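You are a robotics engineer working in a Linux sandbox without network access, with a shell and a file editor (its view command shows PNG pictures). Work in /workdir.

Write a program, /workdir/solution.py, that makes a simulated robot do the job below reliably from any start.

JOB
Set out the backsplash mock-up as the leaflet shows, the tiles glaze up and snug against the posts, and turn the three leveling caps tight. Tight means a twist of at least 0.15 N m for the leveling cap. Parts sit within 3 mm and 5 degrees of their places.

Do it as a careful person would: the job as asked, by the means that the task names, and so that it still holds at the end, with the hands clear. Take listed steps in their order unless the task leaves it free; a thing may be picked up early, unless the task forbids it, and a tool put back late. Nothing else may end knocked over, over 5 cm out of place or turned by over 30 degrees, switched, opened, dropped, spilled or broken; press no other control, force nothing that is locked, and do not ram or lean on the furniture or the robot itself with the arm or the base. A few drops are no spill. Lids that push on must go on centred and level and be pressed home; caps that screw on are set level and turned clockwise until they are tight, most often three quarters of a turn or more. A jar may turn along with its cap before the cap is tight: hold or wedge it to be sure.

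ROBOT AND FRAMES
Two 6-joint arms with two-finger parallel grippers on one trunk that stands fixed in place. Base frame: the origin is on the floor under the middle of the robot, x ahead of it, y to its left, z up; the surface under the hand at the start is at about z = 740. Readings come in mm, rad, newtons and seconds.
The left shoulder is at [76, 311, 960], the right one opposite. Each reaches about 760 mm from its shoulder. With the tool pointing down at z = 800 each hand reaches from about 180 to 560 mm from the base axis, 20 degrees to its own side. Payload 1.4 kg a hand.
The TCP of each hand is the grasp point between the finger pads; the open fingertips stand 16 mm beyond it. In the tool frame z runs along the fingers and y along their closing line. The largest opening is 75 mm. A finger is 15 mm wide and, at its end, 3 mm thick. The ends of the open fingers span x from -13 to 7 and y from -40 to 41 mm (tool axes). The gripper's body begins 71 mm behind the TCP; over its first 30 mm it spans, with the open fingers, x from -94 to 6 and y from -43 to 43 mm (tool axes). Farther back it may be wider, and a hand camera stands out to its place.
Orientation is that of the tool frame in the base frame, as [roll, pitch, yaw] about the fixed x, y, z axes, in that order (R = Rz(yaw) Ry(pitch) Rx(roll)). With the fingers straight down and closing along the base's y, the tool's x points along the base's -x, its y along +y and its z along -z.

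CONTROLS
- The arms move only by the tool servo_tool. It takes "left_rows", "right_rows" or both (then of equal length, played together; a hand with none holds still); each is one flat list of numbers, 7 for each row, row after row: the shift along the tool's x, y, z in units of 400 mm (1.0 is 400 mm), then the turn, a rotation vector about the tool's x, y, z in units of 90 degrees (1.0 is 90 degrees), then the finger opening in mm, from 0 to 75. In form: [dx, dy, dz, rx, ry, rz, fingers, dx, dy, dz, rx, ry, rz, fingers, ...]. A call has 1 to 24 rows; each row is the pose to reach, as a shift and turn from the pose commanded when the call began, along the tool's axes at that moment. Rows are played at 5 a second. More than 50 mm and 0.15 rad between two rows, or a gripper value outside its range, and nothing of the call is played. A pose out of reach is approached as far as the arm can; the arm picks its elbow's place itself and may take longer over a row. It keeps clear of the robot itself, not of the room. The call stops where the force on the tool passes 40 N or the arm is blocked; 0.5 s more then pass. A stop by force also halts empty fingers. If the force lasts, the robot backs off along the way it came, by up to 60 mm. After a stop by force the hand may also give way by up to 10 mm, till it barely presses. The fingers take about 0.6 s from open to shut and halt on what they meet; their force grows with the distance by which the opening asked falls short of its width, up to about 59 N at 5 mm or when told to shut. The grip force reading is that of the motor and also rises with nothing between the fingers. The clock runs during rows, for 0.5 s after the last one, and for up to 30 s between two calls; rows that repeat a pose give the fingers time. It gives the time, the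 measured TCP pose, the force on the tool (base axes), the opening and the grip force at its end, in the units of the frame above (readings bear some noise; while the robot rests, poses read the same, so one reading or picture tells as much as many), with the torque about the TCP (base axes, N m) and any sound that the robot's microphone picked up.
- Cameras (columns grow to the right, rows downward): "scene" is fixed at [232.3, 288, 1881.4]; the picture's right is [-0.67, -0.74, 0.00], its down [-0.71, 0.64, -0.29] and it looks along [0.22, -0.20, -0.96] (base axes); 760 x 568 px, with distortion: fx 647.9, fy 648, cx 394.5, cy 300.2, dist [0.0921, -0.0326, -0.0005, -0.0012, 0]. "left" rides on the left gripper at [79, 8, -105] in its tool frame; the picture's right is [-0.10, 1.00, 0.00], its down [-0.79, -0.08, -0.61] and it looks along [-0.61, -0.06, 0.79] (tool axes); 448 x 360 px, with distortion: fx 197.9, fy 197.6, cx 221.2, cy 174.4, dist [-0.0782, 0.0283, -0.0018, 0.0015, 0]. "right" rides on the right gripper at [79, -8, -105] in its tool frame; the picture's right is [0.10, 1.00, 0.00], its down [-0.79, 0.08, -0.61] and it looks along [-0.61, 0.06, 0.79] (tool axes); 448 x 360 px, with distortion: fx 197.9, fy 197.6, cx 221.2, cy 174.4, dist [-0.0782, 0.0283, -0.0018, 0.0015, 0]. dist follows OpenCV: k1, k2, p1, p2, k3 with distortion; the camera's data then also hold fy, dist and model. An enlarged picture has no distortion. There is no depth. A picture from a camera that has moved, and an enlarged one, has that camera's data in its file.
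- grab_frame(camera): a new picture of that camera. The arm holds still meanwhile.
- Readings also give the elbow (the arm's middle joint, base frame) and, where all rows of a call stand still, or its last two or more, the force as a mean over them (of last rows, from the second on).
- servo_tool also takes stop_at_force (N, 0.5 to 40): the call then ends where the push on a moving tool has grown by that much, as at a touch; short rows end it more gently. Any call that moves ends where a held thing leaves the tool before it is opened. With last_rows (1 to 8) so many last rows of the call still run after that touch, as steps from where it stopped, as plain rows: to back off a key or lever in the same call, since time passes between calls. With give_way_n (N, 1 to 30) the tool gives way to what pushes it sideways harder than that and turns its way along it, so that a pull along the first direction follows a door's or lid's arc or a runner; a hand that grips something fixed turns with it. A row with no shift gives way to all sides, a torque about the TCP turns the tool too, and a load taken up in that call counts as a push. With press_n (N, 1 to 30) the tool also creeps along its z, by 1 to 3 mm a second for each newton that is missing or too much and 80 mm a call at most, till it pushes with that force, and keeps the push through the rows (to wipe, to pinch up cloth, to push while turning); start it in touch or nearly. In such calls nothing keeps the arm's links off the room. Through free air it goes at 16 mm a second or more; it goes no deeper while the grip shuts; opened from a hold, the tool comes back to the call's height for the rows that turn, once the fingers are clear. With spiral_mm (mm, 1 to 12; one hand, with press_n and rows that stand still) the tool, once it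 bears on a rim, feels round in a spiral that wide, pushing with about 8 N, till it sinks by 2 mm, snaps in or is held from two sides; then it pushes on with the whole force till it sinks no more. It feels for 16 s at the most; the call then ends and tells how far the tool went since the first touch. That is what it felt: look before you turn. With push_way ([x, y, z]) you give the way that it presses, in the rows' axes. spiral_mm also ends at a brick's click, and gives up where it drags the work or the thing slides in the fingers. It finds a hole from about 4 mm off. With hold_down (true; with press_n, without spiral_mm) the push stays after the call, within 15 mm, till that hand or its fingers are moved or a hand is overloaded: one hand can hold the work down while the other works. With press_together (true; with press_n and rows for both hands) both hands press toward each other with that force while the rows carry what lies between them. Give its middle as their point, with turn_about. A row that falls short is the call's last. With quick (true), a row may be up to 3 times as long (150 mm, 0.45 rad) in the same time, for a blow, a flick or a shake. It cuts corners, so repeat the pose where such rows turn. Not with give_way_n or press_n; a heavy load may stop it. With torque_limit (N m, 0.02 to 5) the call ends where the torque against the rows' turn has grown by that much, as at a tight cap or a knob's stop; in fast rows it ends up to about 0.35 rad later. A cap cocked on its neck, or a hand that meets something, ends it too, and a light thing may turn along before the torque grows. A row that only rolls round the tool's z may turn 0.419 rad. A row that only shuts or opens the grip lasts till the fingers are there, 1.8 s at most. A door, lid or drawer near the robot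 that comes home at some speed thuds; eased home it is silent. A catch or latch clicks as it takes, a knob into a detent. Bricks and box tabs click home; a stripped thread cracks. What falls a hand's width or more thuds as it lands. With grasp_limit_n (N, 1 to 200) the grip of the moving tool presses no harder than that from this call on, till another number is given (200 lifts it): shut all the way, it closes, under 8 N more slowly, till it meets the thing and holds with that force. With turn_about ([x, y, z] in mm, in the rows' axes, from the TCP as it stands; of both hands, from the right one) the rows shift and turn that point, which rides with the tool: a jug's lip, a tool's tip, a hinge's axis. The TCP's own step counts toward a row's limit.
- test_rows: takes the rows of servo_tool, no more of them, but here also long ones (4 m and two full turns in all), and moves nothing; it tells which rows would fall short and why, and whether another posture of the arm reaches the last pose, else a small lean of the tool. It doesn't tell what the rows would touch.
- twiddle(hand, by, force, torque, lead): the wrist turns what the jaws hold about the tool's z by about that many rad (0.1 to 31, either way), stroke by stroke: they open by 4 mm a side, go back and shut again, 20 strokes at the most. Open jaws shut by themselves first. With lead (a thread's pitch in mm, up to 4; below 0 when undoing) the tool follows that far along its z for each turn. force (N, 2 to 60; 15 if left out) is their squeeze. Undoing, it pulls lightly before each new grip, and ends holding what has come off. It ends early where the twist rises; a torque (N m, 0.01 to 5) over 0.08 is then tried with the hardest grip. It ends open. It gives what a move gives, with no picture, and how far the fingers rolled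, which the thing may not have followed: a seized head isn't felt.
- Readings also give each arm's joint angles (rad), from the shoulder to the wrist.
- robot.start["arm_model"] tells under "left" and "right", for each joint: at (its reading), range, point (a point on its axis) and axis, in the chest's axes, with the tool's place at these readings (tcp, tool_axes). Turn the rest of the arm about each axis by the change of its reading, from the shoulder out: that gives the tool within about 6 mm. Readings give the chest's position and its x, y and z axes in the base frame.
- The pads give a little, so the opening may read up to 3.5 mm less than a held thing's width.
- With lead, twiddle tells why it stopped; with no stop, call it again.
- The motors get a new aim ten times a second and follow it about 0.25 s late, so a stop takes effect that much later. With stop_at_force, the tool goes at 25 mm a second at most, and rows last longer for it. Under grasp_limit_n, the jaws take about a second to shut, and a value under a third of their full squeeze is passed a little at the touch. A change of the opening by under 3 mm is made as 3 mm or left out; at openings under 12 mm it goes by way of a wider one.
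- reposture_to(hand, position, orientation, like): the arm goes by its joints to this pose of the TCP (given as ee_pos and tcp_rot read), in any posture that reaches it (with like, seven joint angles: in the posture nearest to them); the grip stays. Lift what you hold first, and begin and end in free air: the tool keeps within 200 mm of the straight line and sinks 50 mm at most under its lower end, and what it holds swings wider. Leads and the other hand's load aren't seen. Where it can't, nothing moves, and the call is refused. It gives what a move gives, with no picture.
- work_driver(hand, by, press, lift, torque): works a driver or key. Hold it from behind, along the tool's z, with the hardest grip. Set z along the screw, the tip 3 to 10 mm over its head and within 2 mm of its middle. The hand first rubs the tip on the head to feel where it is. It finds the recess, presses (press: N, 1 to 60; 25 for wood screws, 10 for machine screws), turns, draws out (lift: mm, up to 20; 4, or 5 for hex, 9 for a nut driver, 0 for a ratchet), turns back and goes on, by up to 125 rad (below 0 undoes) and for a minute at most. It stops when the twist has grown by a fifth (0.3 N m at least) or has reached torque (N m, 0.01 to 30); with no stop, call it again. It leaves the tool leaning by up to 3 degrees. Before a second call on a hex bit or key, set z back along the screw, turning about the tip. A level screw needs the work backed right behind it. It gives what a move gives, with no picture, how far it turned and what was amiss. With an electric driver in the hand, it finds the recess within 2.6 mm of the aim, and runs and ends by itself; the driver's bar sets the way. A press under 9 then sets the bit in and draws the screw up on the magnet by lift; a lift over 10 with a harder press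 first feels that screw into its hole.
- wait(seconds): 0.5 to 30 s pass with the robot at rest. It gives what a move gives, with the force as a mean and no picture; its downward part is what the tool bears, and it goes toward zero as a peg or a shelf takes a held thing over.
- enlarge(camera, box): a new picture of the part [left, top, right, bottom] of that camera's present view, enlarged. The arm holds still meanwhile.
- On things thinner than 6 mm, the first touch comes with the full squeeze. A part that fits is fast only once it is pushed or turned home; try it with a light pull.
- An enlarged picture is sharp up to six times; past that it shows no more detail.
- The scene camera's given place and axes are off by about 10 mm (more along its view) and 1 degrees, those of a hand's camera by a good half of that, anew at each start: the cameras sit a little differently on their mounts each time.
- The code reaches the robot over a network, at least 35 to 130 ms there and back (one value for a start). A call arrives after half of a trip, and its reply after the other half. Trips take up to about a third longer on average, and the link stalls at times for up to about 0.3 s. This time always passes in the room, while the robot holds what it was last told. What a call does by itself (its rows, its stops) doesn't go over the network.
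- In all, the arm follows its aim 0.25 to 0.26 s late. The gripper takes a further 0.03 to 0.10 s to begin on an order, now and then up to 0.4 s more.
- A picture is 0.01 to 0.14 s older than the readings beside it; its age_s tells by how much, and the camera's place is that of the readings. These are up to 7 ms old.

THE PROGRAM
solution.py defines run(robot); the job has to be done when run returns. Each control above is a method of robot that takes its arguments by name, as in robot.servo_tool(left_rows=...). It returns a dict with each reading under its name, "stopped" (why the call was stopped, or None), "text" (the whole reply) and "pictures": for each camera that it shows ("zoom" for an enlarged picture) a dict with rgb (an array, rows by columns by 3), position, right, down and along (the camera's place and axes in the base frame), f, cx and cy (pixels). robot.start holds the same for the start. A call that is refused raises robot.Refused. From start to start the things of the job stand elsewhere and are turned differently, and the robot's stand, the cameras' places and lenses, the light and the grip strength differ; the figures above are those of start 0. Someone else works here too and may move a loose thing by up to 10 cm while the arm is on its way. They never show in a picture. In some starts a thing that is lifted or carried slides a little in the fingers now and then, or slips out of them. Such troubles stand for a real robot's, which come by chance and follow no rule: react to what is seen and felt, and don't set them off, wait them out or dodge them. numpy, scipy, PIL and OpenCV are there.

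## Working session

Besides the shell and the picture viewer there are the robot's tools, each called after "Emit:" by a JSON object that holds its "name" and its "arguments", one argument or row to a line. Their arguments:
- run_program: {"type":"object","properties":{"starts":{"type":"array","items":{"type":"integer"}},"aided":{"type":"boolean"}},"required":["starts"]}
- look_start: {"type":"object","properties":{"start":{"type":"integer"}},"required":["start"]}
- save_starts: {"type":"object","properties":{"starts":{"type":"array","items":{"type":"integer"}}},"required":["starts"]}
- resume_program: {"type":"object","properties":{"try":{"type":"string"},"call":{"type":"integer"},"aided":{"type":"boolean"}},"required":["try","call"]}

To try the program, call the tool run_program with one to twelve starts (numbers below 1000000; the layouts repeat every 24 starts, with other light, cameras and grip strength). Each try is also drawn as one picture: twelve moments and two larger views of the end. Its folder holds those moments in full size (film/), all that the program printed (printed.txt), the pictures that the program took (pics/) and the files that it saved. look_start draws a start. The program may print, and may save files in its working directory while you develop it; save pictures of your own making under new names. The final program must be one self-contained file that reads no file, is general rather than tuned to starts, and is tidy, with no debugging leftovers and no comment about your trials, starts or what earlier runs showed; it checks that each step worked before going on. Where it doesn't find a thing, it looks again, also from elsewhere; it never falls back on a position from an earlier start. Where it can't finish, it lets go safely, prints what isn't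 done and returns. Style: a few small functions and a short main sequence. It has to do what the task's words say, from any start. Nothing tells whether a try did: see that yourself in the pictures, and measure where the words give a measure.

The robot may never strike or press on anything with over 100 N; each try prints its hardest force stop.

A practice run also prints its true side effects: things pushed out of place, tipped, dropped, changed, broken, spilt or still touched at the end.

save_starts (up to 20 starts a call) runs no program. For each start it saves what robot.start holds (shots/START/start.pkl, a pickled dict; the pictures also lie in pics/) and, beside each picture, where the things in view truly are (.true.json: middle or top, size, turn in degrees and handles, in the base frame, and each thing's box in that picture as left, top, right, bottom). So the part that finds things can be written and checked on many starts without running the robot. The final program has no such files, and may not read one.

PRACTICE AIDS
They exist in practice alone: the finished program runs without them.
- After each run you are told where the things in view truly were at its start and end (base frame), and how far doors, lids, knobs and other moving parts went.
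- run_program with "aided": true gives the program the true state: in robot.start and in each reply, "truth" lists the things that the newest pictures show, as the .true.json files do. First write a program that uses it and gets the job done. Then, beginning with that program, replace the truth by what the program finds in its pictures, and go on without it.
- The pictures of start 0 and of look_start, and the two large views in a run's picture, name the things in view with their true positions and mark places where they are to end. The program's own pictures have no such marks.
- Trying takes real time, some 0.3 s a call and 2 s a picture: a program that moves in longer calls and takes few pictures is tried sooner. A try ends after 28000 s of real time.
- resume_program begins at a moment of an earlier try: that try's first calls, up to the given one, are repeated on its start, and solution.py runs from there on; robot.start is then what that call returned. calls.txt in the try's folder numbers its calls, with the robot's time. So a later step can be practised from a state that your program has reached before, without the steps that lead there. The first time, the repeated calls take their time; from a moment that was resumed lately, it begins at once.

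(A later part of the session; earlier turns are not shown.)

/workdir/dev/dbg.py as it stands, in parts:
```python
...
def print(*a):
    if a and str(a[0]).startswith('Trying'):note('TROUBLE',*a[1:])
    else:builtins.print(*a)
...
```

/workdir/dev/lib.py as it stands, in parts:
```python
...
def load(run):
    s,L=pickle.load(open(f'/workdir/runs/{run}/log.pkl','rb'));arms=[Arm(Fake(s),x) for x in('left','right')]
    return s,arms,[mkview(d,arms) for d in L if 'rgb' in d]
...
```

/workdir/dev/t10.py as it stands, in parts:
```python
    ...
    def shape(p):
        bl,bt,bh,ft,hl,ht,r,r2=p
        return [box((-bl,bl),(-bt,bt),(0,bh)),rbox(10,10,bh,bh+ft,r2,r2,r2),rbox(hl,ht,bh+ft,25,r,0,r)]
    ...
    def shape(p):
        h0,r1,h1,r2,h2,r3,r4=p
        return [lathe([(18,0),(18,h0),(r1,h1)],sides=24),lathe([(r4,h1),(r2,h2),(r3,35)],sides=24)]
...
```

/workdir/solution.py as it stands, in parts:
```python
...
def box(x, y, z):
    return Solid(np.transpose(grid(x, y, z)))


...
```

Emit:
{"name": "run_program", "arguments": {
  "starts": [145,146,148,156,134,183,136,137,139,141,142,167]
}}

```text
start 145: the program ran to its end; ended at 2113 s after 1042 calls; force stops 0; side effects: none; picture: runs/066_start145/film.png
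truly, at the start (base frame, mm): tile mock-up board middle [466.0, -37.0, 769.0], turned -90.0 degrees; cream half tile middle [480.0, -395.0, 745.0], turned 163.0 degrees; teal subway tile middle [424.0, 251.0, 745.0], turned -87.0 degrees; teal subway tile middle [662.0, 444.0, 745.0], turned 8.0 degrees; cream half tile middle [572.0, -392.0, 745.0], turned -43.0 degrees; teal subway tile middle [653.0, 205.0, 745.0], turned 101.0 degrees; cream subway tile middle [551.0, 254.0, 745.0], turned -107.0 degrees; teal subway tile middle [343.0, 394.0, 745.0], turned -95.0 degrees; joint spacer middle [689.0, -437.0, 752.0], turned 56.0 degrees; joint spacer middle [613.0, -72.0, 752.0], turned -68.0 degrees; edge trim middle [322.0, 56.0, 745.0], turned -78.0 degrees; leveling cap middle [267.0, -281.0, 757.0], turned 11.0 degrees; leveling cap middle [395.0, -372.0, 757.0], turned -43.0 degrees; leveling cap middle [349.0, -484.0, 757.0], turned -122.0 degrees
truly, at the end (base frame, mm): tile mock-up board middle [465.0, -37.0, 769.0], turned -90.0 degrees; cream half tile middle [493.0, -167.0, 769.0], turned 90.0 degrees; teal subway tile middle [493.0, 15.0, 769.0], turned -89.0 degrees; teal subway tile middle [438.0, 66.0, 769.0], turned -90.0 degrees; cream half tile middle [493.0, 92.0, 769.0], turned 90.0 degrees; teal subway tile middle [439.0, -141.0, 769.0], turned 91.0 degrees; cream subway tile middle [439.0, -38.0, 769.0], turned 91.0 degrees; teal subway tile middle [493.0, -90.0, 769.0], turned 90.0 degrees; joint spacer middle [434.0, 14.0, 778.0], turned 90.0 degrees; joint spacer middle [436.0, -90.0, 778.0], turned -89.0 degrees; edge trim middle [406.0, -38.0, 769.0], turned -90.0 degrees; leveling cap middle [466.0, -141.0, 791.0], turned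 82.0 degrees; leveling cap middle [465.0, -37.0, 791.0], turned -32.0 degrees; leveling cap middle [465.0, 67.0, 791.0], turned 65.0 degrees
Trying again: the cap is not where it was

start 146: the program ran to its end; ended at 1865 s after 886 calls; force stops 0; side effects: none; picture: runs/066_start146/film.png
truly, at the start (base frame, mm): tile mock-up board middle [468.0, -120.0, 769.0], turned -90.0 degrees; cream half tile middle [557.0, -482.0, 745.0], turned -92.0 degrees; teal subway tile middle [311.0, 109.0, 745.0], turned 104.0 degrees; teal subway tile middle [474.0, 283.0, 745.0], turned 130.0 degrees; cream half tile middle [457.0, -454.0, 745.0], turned -92.0 degrees; teal subway tile middle [604.0, 217.0, 745.0], turned 57.0 degrees; cream subway tile middle [460.0, 145.0, 745.0], turned -119.0 degrees; teal subway tile middle [280.0, 292.0, 745.0], turned 140.0 degrees; joint spacer middle [266.0, -288.0, 752.0], turned 54.0 degrees; joint spacer middle [732.0, -482.0, 752.0], turned -59.0 degrees; edge trim middle [636.0, -259.0, 745.0], turned -96.0 degrees; leveling cap middle [250.0, -224.0, 757.0], turned 5.0 degrees; leveling cap middle [283.0, -368.0, 757.0], turned 31.0 degrees; leveling cap middle [359.0, -487.0, 757.0], turned -165.0 degrees
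truly, at the end (base frame, mm): tile mock-up board middle [467.0, -121.0, 769.0], turned -90.0 degrees; cream half tile middle [493.0, -251.0, 769.0], turned 90.0 degrees; teal subway tile middle [494.0, -69.0, 769.0], turned 90.0 degrees; teal subway tile middle [494.0, -173.0, 769.0], turned 90.0 degrees; cream half tile middle [494.0, 9.0, 769.0], turned 90.0 degrees; teal subway tile middle [440.0, -225.0, 769.0], turned -90.0 degrees; cream subway tile middle [440.0, -121.0, 769.0], turned 90.0 degrees; teal subway tile middle [440.0, -16.0, 769.0], turned 90.0 degrees; joint spacer middle [437.0, -173.0, 778.0], turned 90.0 degrees; joint spacer middle [438.0, -69.0, 778.0], turned -90.0 degrees; edge trim middle [407.0, -121.0, 769.0], turned 90.0 degrees; leveling cap middle [467.0, -225.0, 791.0], turned -99.0 degrees; leveling cap middle [467.0, -17.0, 791.0], turned -169.0 degrees; leveling cap middle [467.0, -121.0, 791.0], turned -51.0 degrees
Trying again: the spacer sits askew in the fingers

start 148: the program ran to its end; ended at 1995 s after 927 calls; force stops 0; side effects: none; picture: runs/066_start148/film.png
truly, at the start (base frame, mm): tile mock-up board middle [489.0, -131.0, 769.0], turned -94.0 degrees; cream half tile middle [625.0, -418.0, 745.0], turned 7.0 degrees; teal subway tile middle [318.0, 44.0, 745.0], turned -92.0 degrees; teal subway tile middle [532.0, 404.0, 745.0], turned -107.0 degrees; cream half tile middle [513.0, -560.0, 745.0], turned -31.0 degrees; teal subway tile middle [647.0, 248.0, 745.0], turned 6.0 degrees; cream subway tile middle [440.0, 139.0, 745.0], turned 83.0 degrees; teal subway tile middle [308.0, 255.0, 745.0], turned -90.0 degrees; joint spacer middle [665.0, -502.0, 752.0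], turned -22.0 degrees; joint spacer middle [439.0, -376.0, 749.0], turned -169.0 degrees; edge trim middle [688.0, -291.0, 745.0], turned -86.0 degrees; leveling cap middle [263.0, -218.0, 757.0], turned 99.0 degrees; leveling cap middle [440.0, -468.0, 757.0], turned 47.0 degrees; leveling cap middle [388.0, -564.0, 757.0], turned -13.0 degrees
truly, at the end (base frame, mm): tile mock-up board middle [488.0, -131.0, 769.0], turned -95.0 degrees; cream half tile middle [504.0, -263.0, 769.0], turned 85.0 degrees; teal subway tile middle [519.0, -81.0, 769.0], turned -95.0 degrees; teal subway tile middle [453.0, -233.0, 769.0], turned 85.0 degrees; cream half tile middle [525.0, -4.0, 769.0], turned 86.0 degrees; teal subway tile middle [469.0, -24.0, 769.0], turned -94.0 degrees; cream subway tile middle [461.0, -129.0, 769.0], turned 85.0 degrees; teal subway tile middle [511.0, -185.0, 769.0], turned -95.0 degrees; joint spacer middle [453.0, -180.0, 778.0], turned 86.0 degrees; joint spacer middle [462.0, -76.0, 778.0], turned -94.0 degrees; edge trim middle [428.0, -127.0, 769.0], turned -95.0 degrees; leveling cap middle [479.0, -235.0, 791.0], turned 170.0 degrees; leveling cap middle [488.0, -131.0, 791.0], turned -41.0 degrees; leveling cap middle [496.0, -27.0, 791.0], turned 159.0 degrees
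Trying again: the teal tile is not where it was

start 156: the program ran to its end; ended at 2194 s after 1006 calls; force stops 0; side effects: none; picture: runs/066_start156/film.png
truly, at the start (base frame, mm): tile mock-up board middle [474.0, 14.0, 769.0], turned -87.0 degrees; cream half tile middle [586.0, -438.0, 745.0], turned 69.0 degrees; teal subway tile middle [345.0, 411.0, 745.0], turned 41.0 degrees; teal subway tile middle [599.0, 470.0, 745.0], turned 124.0 degrees; cream half tile middle [512.0, -343.0, 745.0], turned -36.0 degrees; teal subway tile middle [625.0, 281.0, 745.0], turned -17.0 degrees; cream subway tile middle [525.0, 283.0, 745.0], turned -92.0 degrees; teal subway tile middle [268.0, 534.0, 745.0], turned -168.0 degrees; joint spacer middle [678.0, -329.0, 752.0], turned -107.0 degrees; joint spacer middle [497.0, -428.0, 752.0], turned -114.0 degrees; edge trim middle [612.0, -12.0, 745.0], turned -82.0 degrees; leveling cap middle [294.0, -173.0, 757.0], turned 1.0 degrees; leveling cap middle [391.0, -247.0, 757.0], turned 149.0 degrees; leveling cap middle [410.0, -483.0, 757.0], turned -117.0 degrees
truly, at the end (base frame, mm): tile mock-up board middle [473.0, 14.0, 769.0], turned -87.0 degrees; cream half tile middle [506.0, -115.0, 769.0], turned 92.0 degrees; teal subway tile middle [498.0, 67.0, 769.0], turned -86.0 degrees; teal subway tile middle [452.0, -91.0, 769.0], turned 93.0 degrees; cream half tile middle [494.0, 145.0, 769.0], turned -87.0 degrees; teal subway tile middle [503.0, -37.0, 769.0], turned -87.0 degrees; cream subway tile middle [446.0, 12.0, 769.0], turned -87.0 degrees; teal subway tile middle [441.0, 117.0, 769.0], turned 93.0 degrees; joint spacer middle [440.0, 64.0, 778.0],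 turned -88.0 degrees; joint spacer middle [446.0, -40.0, 778.0], turned -87.0 degrees; edge trim middle [413.0, 11.0, 769.0], turned -87.0 degrees; leveling cap middle [468.0, 117.0, 791.0], turned 4.0 degrees; leveling cap middle [478.0, -90.0, 791.0], turned 38.0 degrees; leveling cap middle [473.0, 14.0, 791.0], turned 55.0 degrees

start 134: the program ran to its end; ended at 2147 s after 1045 calls; force stops 0; side effects: none; picture: runs/066_start134/film.png
truly, at the start (base frame, mm): tile mock-up board middle [505.0, -83.0, 769.0], turned -83.0 degrees; cream half tile middle [680.0, -501.0, 745.0], turned -96.0 degrees; teal subway tile middle [288.0, 185.0, 745.0], turned -80.0 degrees; teal subway tile middle [688.0, 365.0, 745.0], turned -35.0 degrees; cream half tile middle [474.0, -464.0, 745.0], turned -4.0 degrees; teal subway tile middle [734.0, 201.0, 745.0], turned -22.0 degrees; cream subway tile middle [463.0, 188.0, 745.0], turned -113.0 degrees; teal subway tile middle [547.0, 354.0, 745.0], turned -63.0 degrees; joint spacer middle [654.0, -47.0, 752.0], turned 134.0 degrees; joint spacer middle [530.0, -567.0, 752.0], turned -25.0 degrees; edge trim middle [363.0, -186.0, 745.0], turned -91.0 degrees; leveling cap middle [297.0, -179.0, 757.0], turned 178.0 degrees; leveling cap middle [450.0, -398.0, 757.0], turned 172.0 degrees; leveling cap middle [391.0, -511.0, 757.0], turned -170.0 degrees
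truly, at the end (base frame, mm): tile mock-up board middle [500.0, -66.0, 769.0], turned -86.0 degrees; cream half tile middle [537.0, -194.0, 769.0], turned -86.0 degrees; teal subway tile middle [531.0, -116.0, 769.0], turned -86.0 degrees; teal subway tile middle [464.0, 35.0, 769.0], turned -86.0 degrees; cream half tile middle [517.0, 65.0, 769.0], turned 94.0 degrees; teal subway tile middle [481.0, -172.0, 769.0], turned -86.0 degrees; cream subway tile middle [473.0, -69.0, 769.0], turned 94.0 degrees; teal subway tile middle [523.0, -12.0, 769.0], turned -85.0 degrees; joint spacer middle [465.0, -17.0, 778.0], turned 95.0 degrees; joint spacer middle [472.0, -121.0, 778.0], turned 94.0 degrees; edge trim middle [440.0, -71.0, 769.0], turned -85.0 degrees; leveling cap middle [492.0, 38.0, 791.0], turned -135.0 degrees; leveling cap middle [500.0, -66.0, 791.0], turned -30.0 degrees; leveling cap middle [508.0, -170.0, 791.0], turned 106.0 degrees

start 183: the program ran to its end; ended at 1967 s after 986 calls; force stops 0; side effects: none; picture: runs/066_start183/film.png
truly, at the start (base frame, mm): tile mock-up board middle [481.0, -113.0, 769.0], turned -90.0 degrees; cream half tile middle [627.0, -487.0, 745.0], turned -56.0 degrees; teal subway tile middle [335.0, 170.0, 745.0], turned -118.0 degrees; teal subway tile middle [590.0, 339.0, 745.0], turned 102.0 degrees; cream half tile middle [518.0, -481.0, 745.0], turned -126.0 degrees; teal subway tile middle [613.0, 193.0, 745.0], turned 38.0 degrees; cream subway tile middle [488.0, 183.0, 745.0], turned -67.0 degrees; teal subway tile middle [433.0, 322.0, 745.0], turned -54.0 degrees; joint spacer middle [255.0, -414.0, 752.0], turned 78.0 degrees; joint spacer middle [609.0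, -126.0, 752.0], turned -99.0 degrees; edge trim middle [674.0, -69.0, 745.0], turned -100.0 degrees; leveling cap middle [380.0, -385.0, 757.0], turned -44.0 degrees; leveling cap middle [357.0, -514.0, 757.0], turned 34.0 degrees; leveling cap middle [431.0, -590.0, 757.0], turned -114.0 degrees
truly, at the end (base frame, mm): tile mock-up board middle [480.0, -114.0, 769.0], turned -90.0 degrees; cream half tile middle [508.0, -244.0, 769.0], turned 90.0 degrees; teal subway tile middle [507.0, -62.0, 769.0], turned -90.0 degrees; teal subway tile middle [453.0, -218.0, 769.0], turned -90.0 degrees; cream half tile middle [507.0, 16.0, 769.0], turned -90.0 degrees; teal subway tile middle [453.0, -9.0, 769.0], turned -90.0 degrees; cream subway tile middle [454.0, -115.0, 769.0], turned -90.0 degrees; teal subway tile middle [508.0, -166.0, 769.0], turned -90.0 degrees; joint spacer middle [450.0, -63.0, 778.0], turned -90.0 degrees; joint spacer middle [451.0, -167.0, 778.0], turned -90.0 degrees; edge trim middle [421.0, -114.0, 769.0], turned -90.0 degrees; leveling cap middle [480.0, -10.0, 791.0], turned 101.0 degrees; leveling cap middle [481.0, -218.0, 791.0], turned 75.0 degrees; leveling cap middle [480.0, -114.0, 791.0], turned 167.0 degrees
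Trying again: the cap is not where it was

start 136: the program ran to its end; ended at 1971 s after 953 calls; force stops 0; side effects: none; picture: runs/066_start136/film.png
truly, at the start (base frame, mm): tile mock-up board middle [495.0, 33.0, 769.0], turned -89.0 degrees; cream half tile middle [665.0, -377.0, 745.0], turned -25.0 degrees; teal subway tile middle [363.0, 225.0, 745.0], turned -85.0 degrees; teal subway tile middle [553.0, 445.0, 745.0], turned -30.0 degrees; cream half tile middle [561.0, -455.0, 745.0], turned -28.0 degrees; teal subway tile middle [760.0, 302.0, 745.0], turned 11.0 degrees; cream subway tile middle [547.0, 325.0, 745.0], turned -76.0 degrees; teal subway tile middle [263.0, 280.0, 745.0], turned 118.0 degrees; joint spacer middle [727.0, -214.0, 752.0], turned 142.0 degrees; joint spacer middle [703.0, -271.0, 752.0], turned -140.0 degrees; edge trim middle [622.0, 74.0, 745.0], turned -94.0 degrees; leveling cap middle [320.0, -127.0, 757.0], turned 96.0 degrees; leveling cap middle [561.0, -322.0, 757.0], turned -160.0 degrees; leveling cap middle [427.0, -374.0, 757.0], turned -12.0 degrees
truly, at the end (base frame, mm): tile mock-up board middle [495.0, 33.0, 769.0], turned -89.0 degrees; cream half tile middle [524.0, -97.0, 769.0], turned 91.0 degrees; teal subway tile middle [466.0, 136.0, 769.0], turned 91.0 degrees; teal subway tile middle [521.0, 85.0, 769.0], turned -88.0 degrees; cream half tile middle [519.0, 163.0, 769.0], turned 91.0 degrees; teal subway tile middle [470.0, -72.0, 769.0], turned -89.0 degrees; cream subway tile middle [468.0, 31.0, 769.0], turned 91.0 degrees; teal subway tile middle [523.0, -19.0, 769.0], turned 91.0 degrees; joint spacer middle [463.0, 84.0, 778.0], turned 90.0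 degrees; joint spacer middle [464.0, -21.0, 778.0], turned -89.0 degrees; edge trim middle [435.0, 31.0, 769.0], turned -89.0 degrees; leveling cap middle [495.0, 33.0, 791.0], turned -149.0 degrees; leveling cap middle [493.0, 137.0, 791.0], turned -19.0 degrees; leveling cap middle [496.0, -71.0, 791.0], turned 147.0 degrees

start 137: the program ran to its end; ended at 2037 s after 992 calls; force stops 0; side effects: none; picture: runs/066_start137/film.png
truly, at the start (base frame, mm): tile mock-up board middle [454.0, -109.0, 769.0], turned -89.0 degrees; cream half tile middle [577.0, -556.0, 745.0], turned 28.0 degrees; teal subway tile middle [241.0, 54.0, 745.0], turned -141.0 degrees; teal subway tile middle [595.0, 333.0, 745.0], turned -153.0 degrees; cream half tile middle [406.0, -571.0, 745.0], turned -114.0 degrees; teal subway tile middle [651.0, 86.0, 745.0], turned 145.0 degrees; cream subway tile middle [463.0, 160.0, 745.0], turned -54.0 degrees; teal subway tile middle [318.0, 262.0, 745.0], turned -139.0 degrees; joint spacer middle [326.0, -267.0, 752.0], turned -101.0 degrees; joint spacer middle [338.0, -189.0, 752.0], turned 53.0 degrees; edge trim middle [653.0, -196.0, 745.0], turned -86.0 degrees; leveling cap middle [263.0, -252.0, 757.0], turned 129.0 degrees; leveling cap middle [426.0, -389.0, 757.0], turned 70.0 degrees; leveling cap middle [475.0, -531.0, 757.0], turned -13.0 degrees
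truly, at the end (base frame, mm): tile mock-up board middle [454.0, -110.0, 769.0], turned -89.0 degrees; cream half tile middle [482.0, -240.0, 769.0], turned 90.0 degrees; teal subway tile middle [425.0, -6.0, 769.0], turned -89.0 degrees; teal subway tile middle [481.0, -57.0, 769.0], turned 92.0 degrees; cream half tile middle [479.0, 21.0, 769.0], turned 91.0 degrees; teal subway tile middle [428.0, -214.0, 769.0], turned 91.0 degrees; cream subway tile middle [427.0, -110.0, 769.0], turned -89.0 degrees; teal subway tile middle [482.0, -161.0, 769.0], turned -89.0 degrees; joint spacer middle [425.0, -162.0, 778.0], turned -89.0 degrees; joint spacer middle [424.0, -58.0, 778.0], turned 90.0 degrees; edge trim middle [394.0, -111.0, 769.0], turned -89.0 degrees; leveling cap middle [454.0, -110.0, 791.0], turned 158.0 degrees; leveling cap middle [455.0, -214.0, 791.0], turned -115.0 degrees; leveling cap middle [452.0, -6.0, 791.0], turned 143.0 degrees
Trying again: the cap is not where it was

start 139: the program ran to its end; ended at 2171 s after 1057 calls; force stops 0; side effects: none; picture: runs/066_start139/film.png
truly, at the start (base frame, mm): tile mock-up board middle [468.0, -20.0, 769.0], turned -90.0 degrees; cream half tile middle [588.0, -394.0, 745.0], turned -120.0 degrees; teal subway tile middle [401.0, 252.0, 745.0], turned -90.0 degrees; teal subway tile middle [444.0, 396.0, 745.0], turned 108.0 degrees; cream half tile middle [486.0, -420.0, 745.0], turned -40.0 degrees; teal subway tile middle [611.0, 242.0, 745.0], turned -126.0 degrees; cream subway tile middle [498.0, 269.0, 745.0], turned -93.0 degrees; teal subway tile middle [275.0, 235.0, 745.0], turned -80.0 degrees; joint spacer middle [357.0, -158.0, 752.0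], turned 121.0 degrees; joint spacer middle [648.0, -100.0, 752.0], turned -173.0 degrees; edge trim middle [584.0, -80.0, 745.0], turned -94.0 degrees; leveling cap middle [324.0, -215.0, 757.0], turned 122.0 degrees; leveling cap middle [361.0, -312.0, 757.0], turned -96.0 degrees; leveling cap middle [377.0, -448.0, 757.0], turned -116.0 degrees
truly, at the end (base frame, mm): tile mock-up board middle [467.0, -21.0, 769.0], turned -90.0 degrees; cream half tile middle [494.0, -151.0, 769.0], turned -91.0 degrees; teal subway tile middle [441.0, 83.0, 769.0], turned 90.0 degrees; teal subway tile middle [495.0, 31.0, 769.0], turned 90.0 degrees; cream half tile middle [495.0, 109.0, 769.0], turned 90.0 degrees; teal subway tile middle [440.0, -125.0, 769.0], turned 90.0 degrees; cream subway tile middle [441.0, -20.0, 769.0], turned -90.0 degrees; teal subway tile middle [495.0, -73.0, 769.0], turned -91.0 degrees; joint spacer middle [438.0, -73.0, 778.0], turned 90.0 degrees; edge trim middle [408.0, -21.0, 769.0], turned -90.0 degrees; leveling cap middle [467.0, -125.0, 791.0], turned -157.0 degrees; leveling cap middle [468.0, 83.0, 791.0], turned 64.0 degrees; leveling cap middle [467.0, -21.0, 791.0], turned 59.0 degrees

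start 141: the program ran to its end; ended at 2150 s after 1047 calls; force stops 0; side effects: none; picture: runs/066_start141/film.png
truly, at the start (base frame, mm): tile mock-up board middle [509.0, 8.0, 769.0], turned -87.0 degrees; cream half tile middle [541.0, -327.0, 745.0], turned 22.0 degrees; teal subway tile middle [278.0, 231.0, 745.0], turned 125.0 degrees; teal subway tile middle [517.0, 457.0, 745.0], turned 76.0 degrees; cream half tile middle [511.0, -444.0, 745.0], turned 109.0 degrees; teal subway tile middle [657.0, 375.0, 745.0], turned 65.0 degrees; cream subway tile middle [447.0, 272.0, 745.0], turned -107.0 degrees; teal subway tile middle [348.0, 381.0, 745.0], turned -179.0 degrees; joint spacer middle [627.0, -322.0, 752.0], turned -145.0 degrees; joint spacer middle [304.0, -120.0, 752.0], turned 55.0 degrees; edge trim middle [673.0, 37.0, 745.0], turned 88.0 degrees; leveling cap middle [367.0, -146.0, 757.0], turned 116.0 degrees; leveling cap middle [350.0, -294.0, 757.0], turned -159.0 degrees; leveling cap middle [302.0, -458.0, 757.0], turned -82.0 degrees
truly, at the end (base frame, mm): tile mock-up board middle [509.0, 8.0, 769.0], turned -87.0 degrees; cream half tile middle [529.0, 139.0, 769.0], turned -87.0 degrees; teal subway tile middle [539.0, -43.0, 769.0], turned 92.0 degrees; teal subway tile middle [533.0, 61.0, 769.0], turned -87.0 degrees; cream half tile middle [542.0, -121.0, 769.0], turned -87.0 degrees; teal subway tile middle [487.0, -97.0, 769.0], turned -87.0 degrees; cream subway tile middle [482.0, 6.0, 769.0], turned 93.0 degrees; teal subway tile middle [477.0, 110.0, 769.0], turned 93.0 degrees; joint spacer middle [477.0, 58.0, 778.0], turned -88.0 degrees; joint spacer middle [480.0, -46.0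, 778.0], turned -87.0 degrees; edge trim middle [449.0, 5.0, 769.0], turned -87.0 degrees; leveling cap middle [509.0, 8.0, 791.0], turned 89.0 degrees; leveling cap middle [503.0, 112.0, 791.0], turned -147.0 degrees; leveling cap middle [514.0, -96.0, 791.0], turned -88.0 degrees
Trying again: the cap is not where it was

start 142: the program ran to its end; ended at 2363 s after 1240 calls; force stops 0; side effects: none; picture: runs/066_start142/film.png
truly, at the start (base frame, mm): tile mock-up board middle [491.0, -71.0, 769.0], turned -92.0 degrees; cream half tile middle [482.0, -518.0, 745.0], turned -11.0 degrees; teal subway tile middle [411.0, 187.0, 745.0], turned -103.0 degrees; teal subway tile middle [531.0, 388.0, 745.0], turned 83.0 degrees; cream half tile middle [441.0, -309.0, 745.0], turned 126.0 degrees; teal subway tile middle [669.0, 294.0, 745.0], turned 51.0 degrees; cream subway tile middle [647.0, 150.0, 745.0], turned -70.0 degrees; teal subway tile middle [391.0, 347.0, 745.0], turned -43.0 degrees; joint spacer middle [350.0, -30.0, 752.0], turned -135.0 degrees; joint spacer middle [721.0, -200.0, 752.0], turned -92.0 degrees; edge trim middle [675.0, -106.0, 745.0], turned -91.0 degrees; leveling cap middle [361.0, -270.0, 757.0], turned -83.0 degrees; leveling cap middle [239.0, -289.0, 757.0], turned 149.0 degrees; leveling cap middle [482.0, -428.0, 757.0], turned 168.0 degrees
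truly, at the end (base frame, mm): tile mock-up board middle [489.0, -72.0, 769.0], turned -92.0 degrees; cream half tile middle [521.0, 57.0, 769.0], turned 87.0 degrees; teal subway tile middle [518.0, -21.0, 769.0], turned -92.0 degrees; teal subway tile middle [466.0, 33.0, 769.0], turned -92.0 degrees; cream half tile middle [511.0, -203.0, 769.0], turned 88.0 degrees; teal subway tile middle [458.0, -175.0, 769.0], turned -92.0 degrees; cream subway tile middle [462.0, -72.0, 769.0], turned -92.0 degrees; teal subway tile middle [514.0, -125.0, 769.0], turned -92.0 degrees; joint spacer middle [456.0, -123.0, 778.0], turned 88.0 degrees; joint spacer middle [461.0, -20.0, 778.0], turned -93.0 degrees; edge trim middle [429.0, -69.0, 769.0], turned -92.0 degrees; leveling cap middle [493.0, 32.0, 791.0], turned -77.0 degrees; leveling cap middle [485.0, -176.0, 791.0], turned 19.0 degrees; leveling cap middle [489.0, -72.0, 791.0], turned -25.0 degrees

start 167: the program ran to its end; ended at 2467 s after 1205 calls; force stops 0; side effects: none; picture: runs/066_start167/film.png
truly, at the start (base frame, mm): tile mock-up board middle [496.0, -65.0, 769.0], turned -86.0 degrees; cream half tile middle [703.0, -449.0, 745.0], turned 131.0 degrees; teal subway tile middle [337.0, 131.0, 745.0], turned -64.0 degrees; teal subway tile middle [568.0, 325.0, 745.0], turned 66.0 degrees; cream half tile middle [521.0, -451.0, 745.0], turned -68.0 degrees; teal subway tile middle [741.0, 202.0, 745.0], turned -161.0 degrees; cream subway tile middle [564.0, 191.0, 745.0], turned -90.0 degrees; teal subway tile middle [296.0, 314.0, 745.0], turned 84.0 degrees; joint spacer middle [413.0, -520.0, 752.0], turned -174.0 degrees; joint spacer middle [625.0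, -287.0, 749.0], turned -127.0 degrees; edge trim middle [625.0, -12.0, 745.0], turned 94.0 degrees; leveling cap middle [354.0, -242.0, 757.0], turned -147.0 degrees; leveling cap middle [275.0, -301.0, 757.0], turned 69.0 degrees; leveling cap middle [416.0, -347.0, 757.0], turned 98.0 degrees
truly, at the end (base frame, mm): tile mock-up board middle [489.0, -44.0, 769.0], turned -88.0 degrees; cream half tile middle [520.0, -173.0, 769.0], turned -88.0 degrees; teal subway tile middle [518.0, -95.0, 769.0], turned -89.0 degrees; teal subway tile middle [514.0, 9.0, 769.0], turned -88.0 degrees; cream half tile middle [512.0, 87.0, 769.0], turned -88.0 degrees; teal subway tile middle [465.0, -149.0, 769.0], turned 92.0 degrees; cream subway tile middle [462.0, -45.0, 769.0], turned -88.0 degrees; teal subway tile middle [459.0, 59.0, 769.0], turned -88.0 degrees; joint spacer middle [460.0, -97.0, 778.0], turned -88.0 degrees; joint spacer middle [456.0, 7.0, 778.0], turned 92.0 degrees; edge trim middle [430.0, -46.0, 769.0], turned 92.0 degrees; leveling cap middle [486.0, 60.0, 791.0], turned -27.0 degrees; leveling cap middle [492.0, -148.0, 791.0], turned -86.0 degrees; leveling cap middle [489.0, -44.0, 791.0], turned -115.0 degrees
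```

```bash
cd /workdir/dev; cat chk.py; python3 chk.py <<'E'
145 465 -37 -90;h 493 -167;t 493 15;t 438 66;h 493 92;t 439 -141;c 439 -38;t 493 -90;s 434 14;s 436 -90;r 406 -38
146 467 -121 -90;h 493 -251;t 494 -69;t 494 -173;h 494 9;t 440 -225;c 440 -121;t 440 -16;s 437 -173;s 438 -69;r 407 -121
148 488 -131 -95;h 504 -263;t 519 -81;t 453 -233;h 525 -4;t 469 -24;c 461 -129;t 511 -185;s 453 -180;s 462 -76;r 428 -127
156 473 14 -87;h 506 -115;t 498 67;t 452 -91;h 494 145;t 503 -37;c 446 12;t 441 117;s 440 64;s 446 -40;r 413 11
134 500 -66 -86;h 537 -194;t 531 -116;t 464 35;h 517 65;t 481 -172;c 473 -69;t 523 -12;s 465 -17;s 472 -121;r 440 -71
183 480 -114 -90;h 508 -244;t 507 -62;t 453 -218;h 507 16;t 453 -9;c 454 -115;t 508 -166;s 450 -63;s 451 -167;r 421 -114
136 495 33 -89;h 524 -97;t 466 136;t 521 85;h 519 163;t 470 -72;c 468 31;t 523 -19;s 463 84;s 464 -21;r 435 31
137 454 -110 -89;h 482 -240;t 425 -6;t 481 -57;h 479 21;t 428 -214;c 427 -110;t 482 -161;s 425 -162;s 424 -58;r 394 -111
139 467 -21 -90;h 494 -151;t 441 83;t 495 31;h 495 109;t 440 -125;c 441 -20;t 495 -73;s 438 -73;r 408 -21
141 509 8 -87;h 529 139;t 539 -43;t 533 61;h 542 -121;t 487 -97;c 482 6;t 477 110;s 477 58;s 480 -46;r 449 5
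142 489 -72 -92;h 521 57;t 518 -21;t 466 33;h 511 -203;t 458 -175;c 462 -72;t 514 -125;s 456 -123;s 461 -20;r 429 -69
167 489 -44 -88;h 520 -173;t 518 -95;t 514 9;h 512 87;t 465 -149;c 462 -45;t 459 59;s 460 -97;s 456 7;r 430 -46
E
for s in 145 146 148 156 134 183 136 137 139 141 142 167; do echo "$s: $(cat ../runs/066_start$s/printed.txt | tr '\n' '|')"; done; ls ../runs/066_start139/film; ls ../runs/066_start139/pics | sort -n | tail -5
```

```text
import sys,re,numpy as np
# input lines: label bx by byaw ; kind x y yaw ...
S={'h':[(130,27),(-130,27)],'t':[(52,27),(-52,27),(104,-27),(-104,-27)],'c':[(0,-27)],'s':[(52,-30),(-52,-30)],'r':[(0,-60)],'k':[(0,0),(104,0),(-104,0)]}
for line in sys.stdin:
    p=[x.split() for x in line.split(';')];bx,by,a=map(float,p[0][1:]);c,s=np.cos(np.radians(a)),np.sin(np.radians(a));out=[]
    for k,x,y,*w in p[1:]:
        d=np.array([c*(float(x)-bx)+s*(float(y)-by),-s*(float(x)-bx)+c*(float(y)-by)]);e=min((d-q for q in S[k]),key=np.linalg.norm)
        out.append('%s %.1f,%.1f'%(k,*e)+('!' if np.linalg.norm(e)>2.4 else ''))
    print(p[0][0],' | '.join(out))
145 h 0.0,1.0 | t 0.0,1.0 | t 1.0,0.0 | h 1.0,1.0 | t 0.0,1.0 | c 1.0,1.0 | t 1.0,1.0 | s 1.0,-1.0 | s 1.0,1.0 | r 1.0,1.0
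146 h 0.0,-1.0 | t 0.0,0.0 | t 0.0,-0.0 | h 0.0,0.0 | t 0.0,-0.0 | c -0.0,0.0 | t -1.0,0.0 | s 0.0,-0.0 | s 0.0,1.0 | r -0.0,0.0
148 h 0.1,0.4 | t -0.5,-0.5 | t 0.7,1.0 | h 0.3,-1.2 | t -0.9,-1.3 | c 0.4,-0.1 | t -0.2,0.6 | s -0.1,-0.6 | s -0.5,-0.7 | r 1.2,-0.1
156 h 0.6,-0.8 | t 0.4,0.7 | t -0.2,0.5 | h 0.3,0.8 | t 0.5,0.3 | c 0.6,-0.1 | t -0.5,0.4 | s 0.3,-0.3 | s 0.5,0.2 | r -0.1,-0.1
134 h 0.3,1.0 | t 0.0,0.4 | t 0.7,-1.9 | h 0.5,-0.9 | t 0.4,0.7 | c 1.1,-0.1 | t -0.3,-0.3 | s 0.7,-1.5 | s 0.9,-1.8 | r 0.8,-0.2
183 h 0.0,1.0 | t 0.0,0.0 | t 0.0,-0.0 | h 0.0,0.0 | t -1.0,0.0 | c 1.0,1.0 | t 0.0,1.0 | s 1.0,0.0 | s 1.0,1.0 | r -0.0,1.0
136 h 0.5,-0.3 | t 0.5,-0.2 | t 0.5,-0.1 | h 0.4,-0.7 | t 0.5,0.2 | c 1.5,-0.0 | t 0.5,0.1 | s 0.4,-1.1 | s 1.5,-1.9! | r 1.0,-0.0
137 h 0.5,-1.3 | t -0.5,-0.2 | t -0.5,0.9 | h -0.5,0.3 | t -0.5,-0.8 | c -0.5,0.0 | t -0.5,0.1 | s -0.5,0.1 | s -0.5,0.9 | r -0.0,-0.0
139 h 0.0,-0.0 | t 0.0,1.0 | t 0.0,1.0 | h 0.0,1.0 | t 0.0,-0.0 | c -1.0,1.0 | t 0.0,1.0 | s 0.0,1.0 | r -0.0,1.0
141 h 0.2,-0.2 | t 0.5,0.3 | t 0.3,-0.3 | h 0.6,-0.8 | t -0.3,-0.5 | c 0.6,-0.1 | t 0.5,0.4 | s 0.4,0.7 | s 0.4,-1.8 | r -0.1,-0.1
142 h -0.0,0.5 | t 0.0,0.2 | t -0.1,0.3 | h 0.2,-0.4 | t 0.0,-0.4 | c 0.9,0.0 | t 0.1,-0.2 | s 0.1,-1.2 | s 1.0,0.2 | r -0.9,-0.1
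167 h 0.0,-0.5 | t -0.0,0.2 | t -0.1,-0.2 | h -0.1,0.6 | t 0.1,-0.6 | c 0.1,-0.0 | t 0.0,0.6 | s -0.0,-0.8 | s -0.1,-1.2 | r -0.1,1.0
145: Trying again: the cap is not where it was|
146: Trying again: the spacer sits askew in the fingers|
148: Trying again: the teal tile is not where it was|
156: 
134: 
183: Trying again: the cap is not where it was|
136: 
137: Trying again: the cap is not where it was|
139: 
141: Trying again: the cap is not where it was|
142: 
167: 
00_0s.png
01_44s.png
02_114s.png
03_190s.png
04_305s.png
05_473s.png
06_727s.png
07_898s.png
08_1123s.png
09_1383s.png
10_1797s.png
11_2171s.png
1102_zoom.png
1109_zoom.json
1109_zoom.png
1114_zoom.json
1114_zoom.png
```

View /workdir/runs/066_start139/film.png

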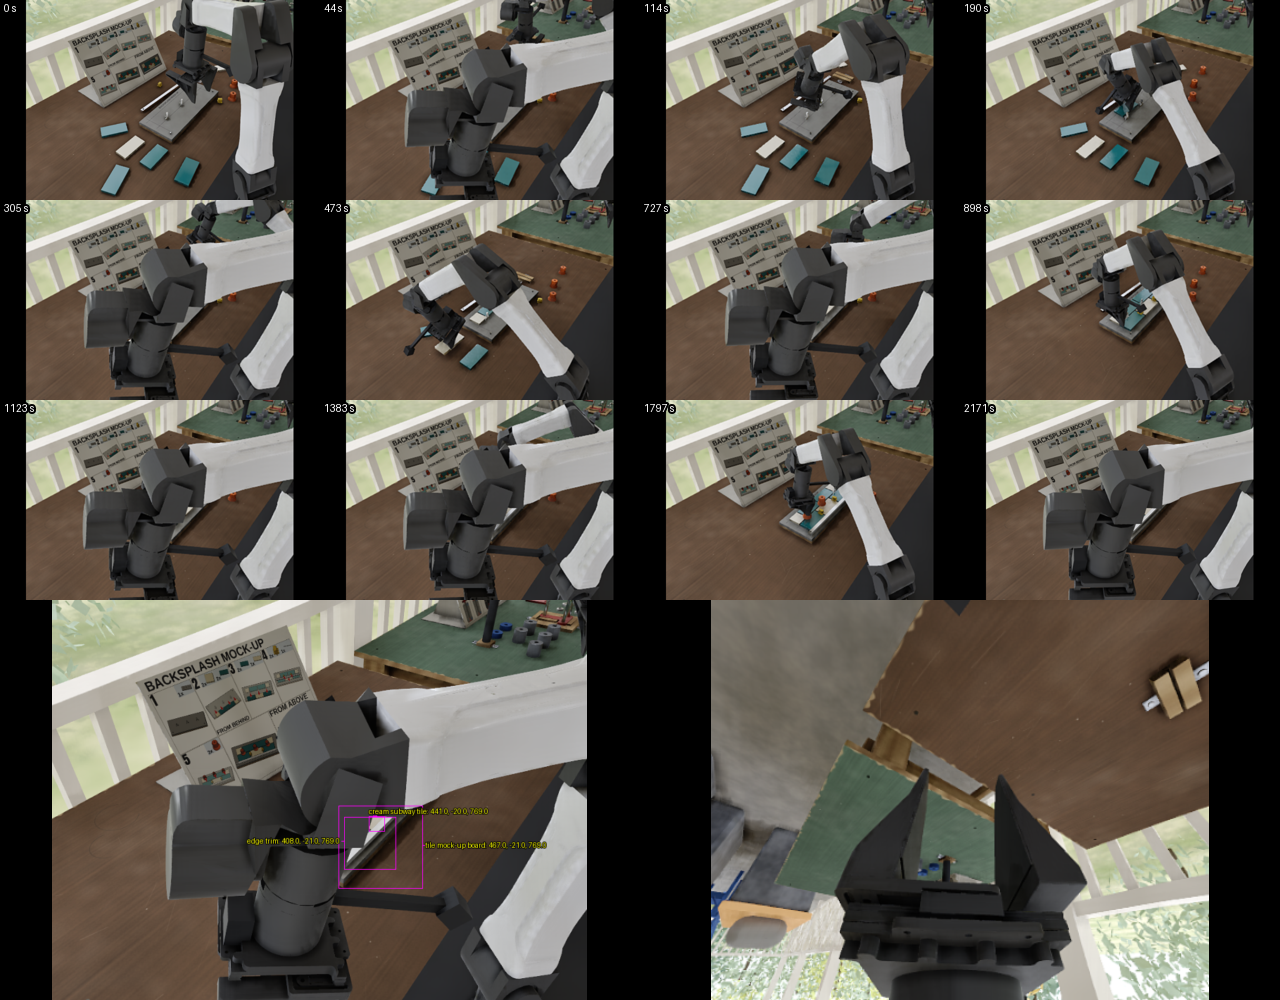

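```bash
cd /workdir/dev; python3 - <<'E'
import glob,cv2,numpy as np,json
fs=sorted(glob.glob('../runs/066_start139/pics/*_zoom.png'),key=lambda f:int(f.split('/')[-1].split('_')[0]))
wide=[f for f in fs if json.load(open(f[:-3]+'json')).get('f',0)<420]
print(json.load(open(fs[-1][:-3]+'json')));print([f.split('/')[-1] for f in wide[-8:]])
ims=[cv2.resize(cv2.imread(f),(640,514)) for f in wide[-3:]]
last=cv2.imread('../runs/066_start139/film/10_1797s.png');h,w=last.shape[:2]
ims.append(cv2.resize(last[int(.3*h):int(.9*h),int(.35*w):int(.9*w)],(640,514),interpolation=cv2.INTER_CUBIC))
cv2.imwrite('/workdir/dev/end139.png',np.vstack([np.hstack(ims[:2]),np.hstack(ims[2:])]))
E
```

```text
{'position': [516.8, -185.1, 910.6], 'right': [-0.7779, -0.6282, 0.0117], 'down': [-0.4863, 0.6138, 0.622], 'along': [-0.3979, 0.4782, -0.783], 'f': 449.4, 'cx': 233.4, 'cy': 204.5, 'age_s': 0.037}
['784_zoom.png', '796_zoom.png', '898_zoom.png', '902_zoom.png', '920_zoom.png', '1016_zoom.png', '1021_zoom.png', '1035_zoom.png']
```

View /workdir/dev/end139.png

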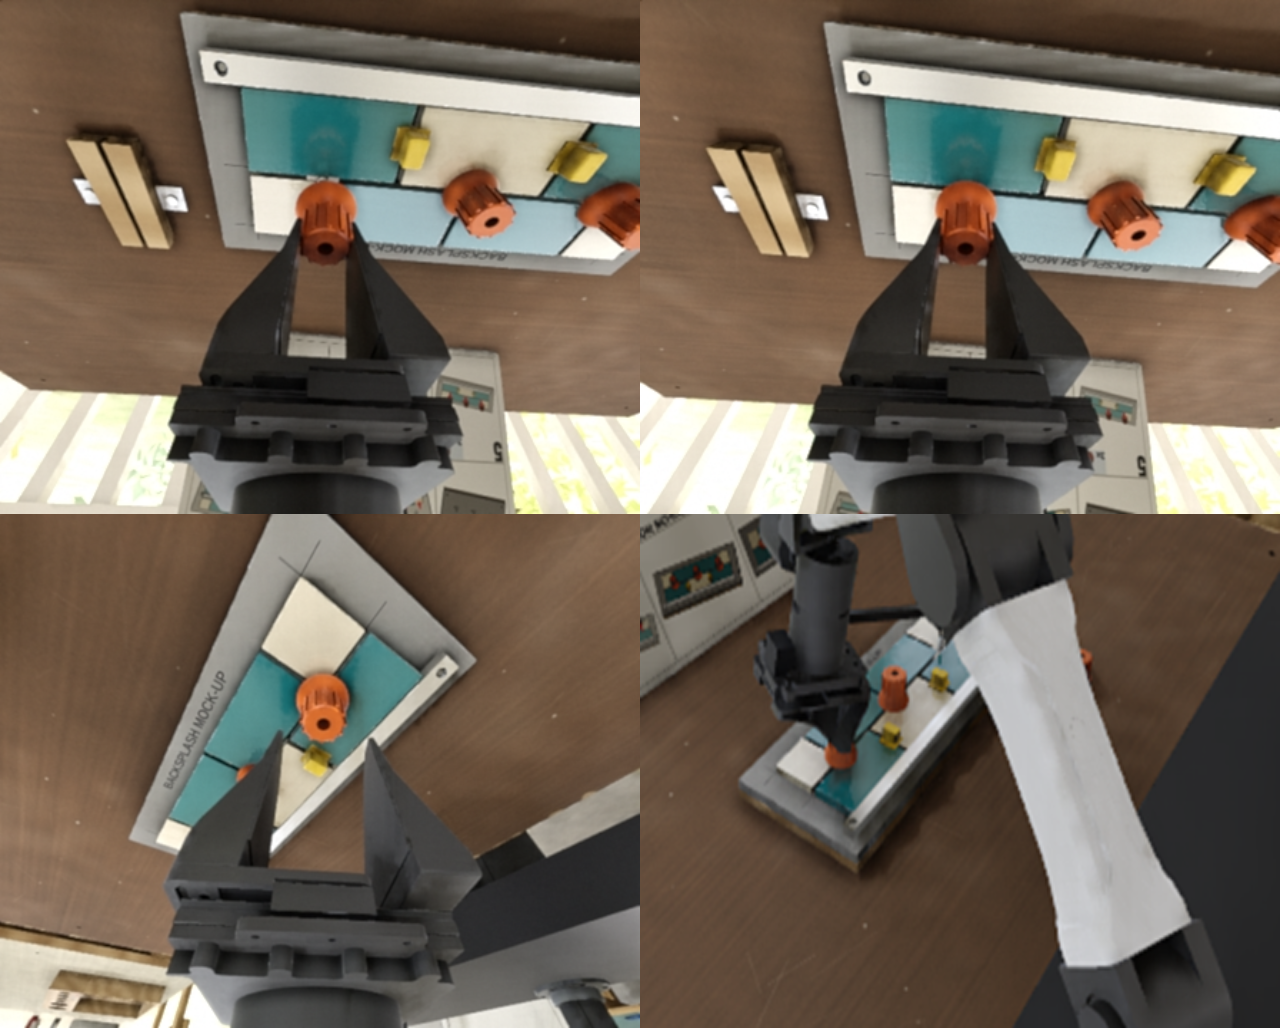

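View /workdir/runs/066_start134/film.png

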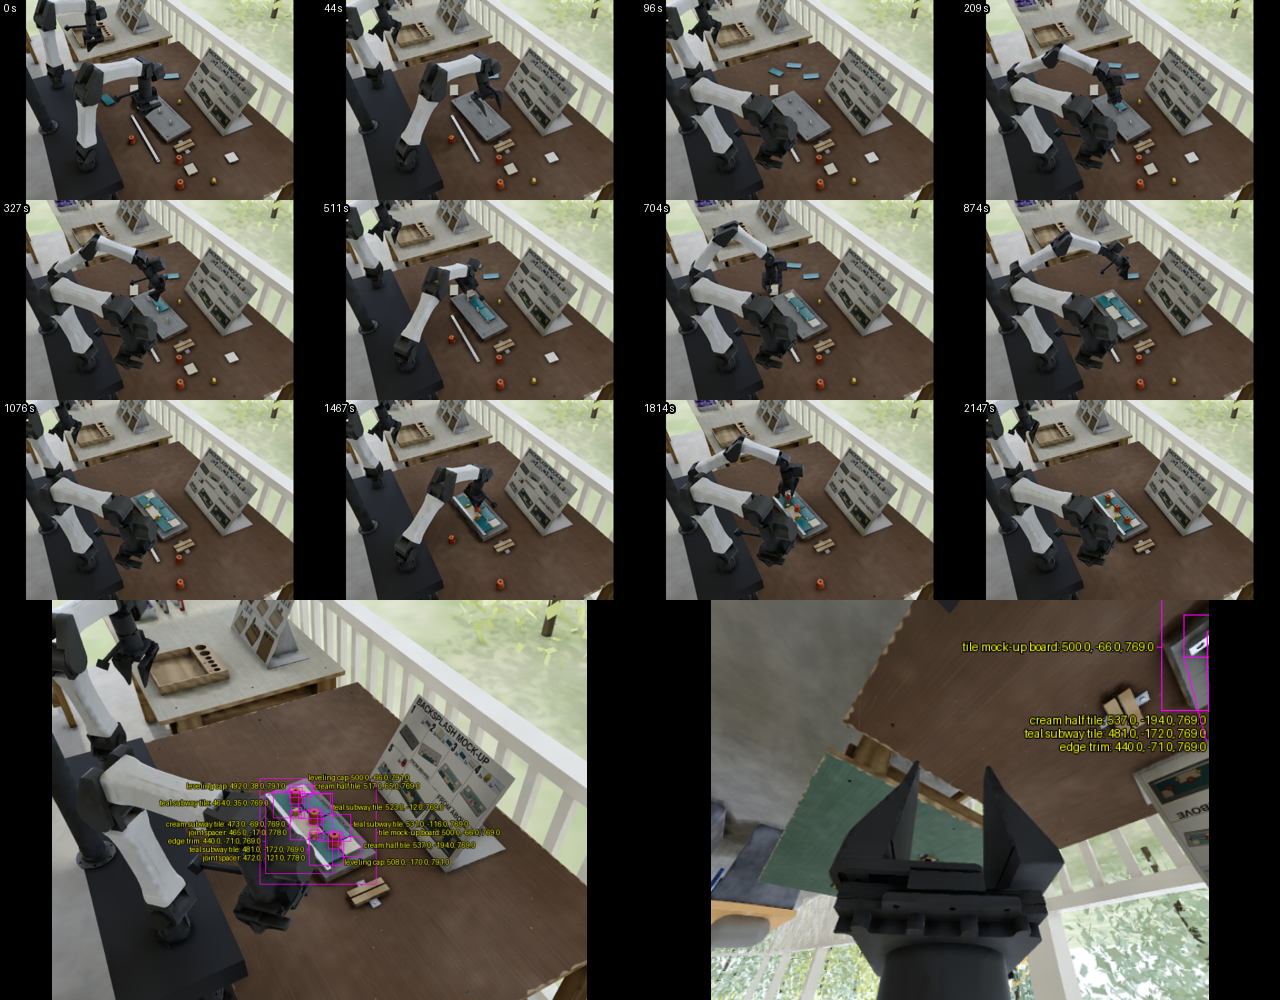

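View /workdir/runs/066_start167/film.png

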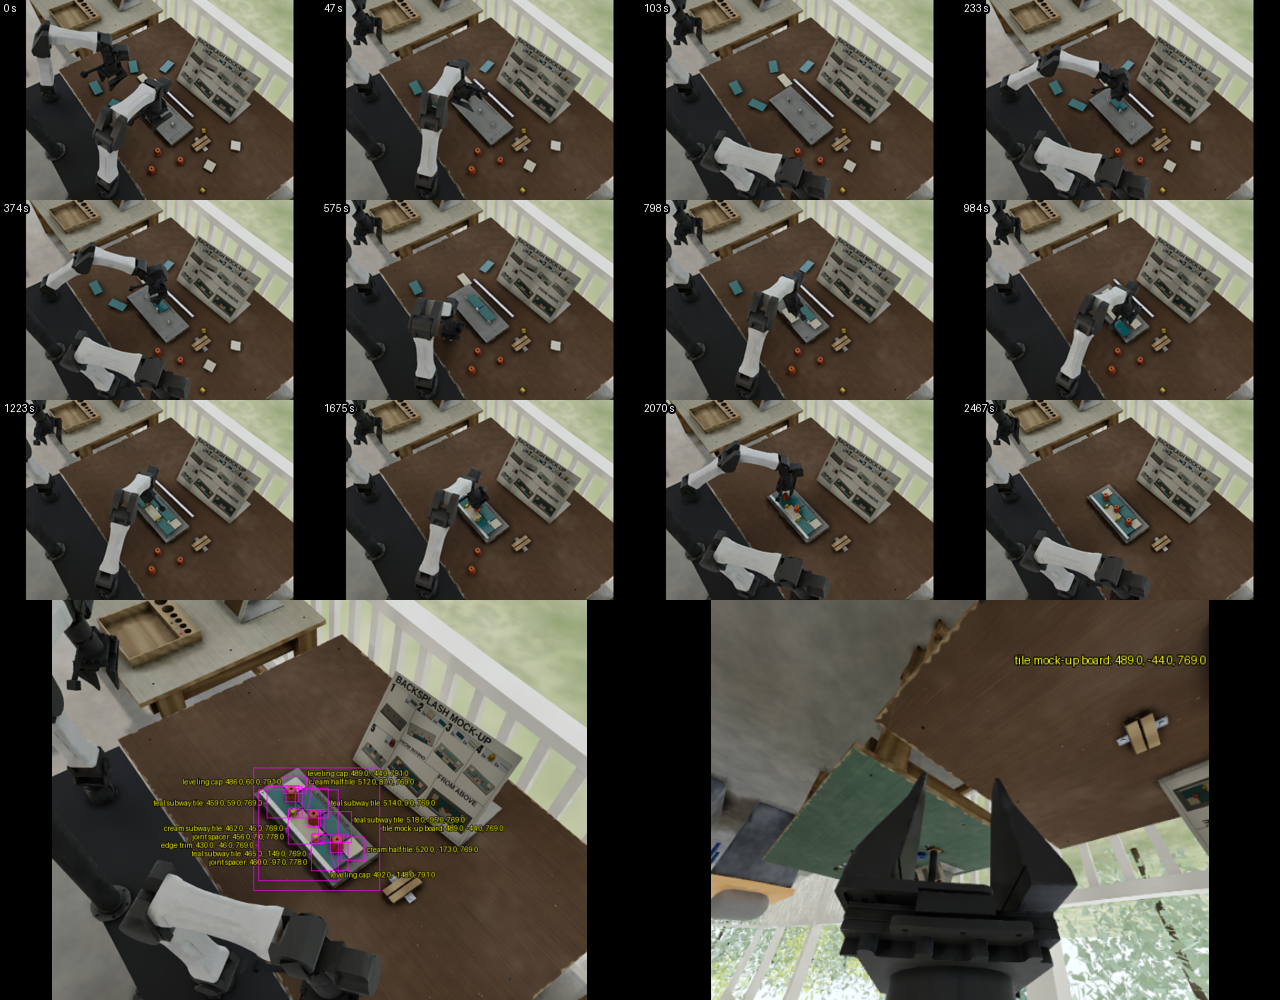

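```bash
cd /workdir/dev; cmp ../solution.py ../runs/066_start167/solution.py && cmp ../solution.py clean_v66.py && echo "solution.py is the tested clean build"; python3 - <<'E'
import glob,cv2,numpy as np
rows=[]
for s,box in((134,(.42,.42,.70,.74)),(167,(.42,.40,.70,.76))):
    fs=sorted(glob.glob(f'../runs/066_start{s}/film/*.png'));ims=[]
    for f in [fs[i] for i in(2,3,4,5,6,11)]:
        im=cv2.imread(f);h,w=im.shape[:2];c=cv2.resize(im[int(box[1]*h):int(box[3]*h),int(box[0]*w):int(box[2]*w)],(426,380),interpolation=cv2.INTER_CUBIC)
        for x in range(0,426,50):cv2.line(c,(x,0),(x,380),(0,200,255),1)
        for y in range(0,380,50):cv2.line(c,(0,y),(426,y),(0,200,255),1)
        cv2.putText(c,f'{s} '+f.split('_')[-1][:-4],(4,20),0,.7,(255,255,255),2);ims.append(c)
    rows+=[np.hstack(ims[:3]),np.hstack(ims[3:])]
cv2.imwrite('shift.png',np.vstack(rows))
E
```

```text
solution.py is the tested clean build
```

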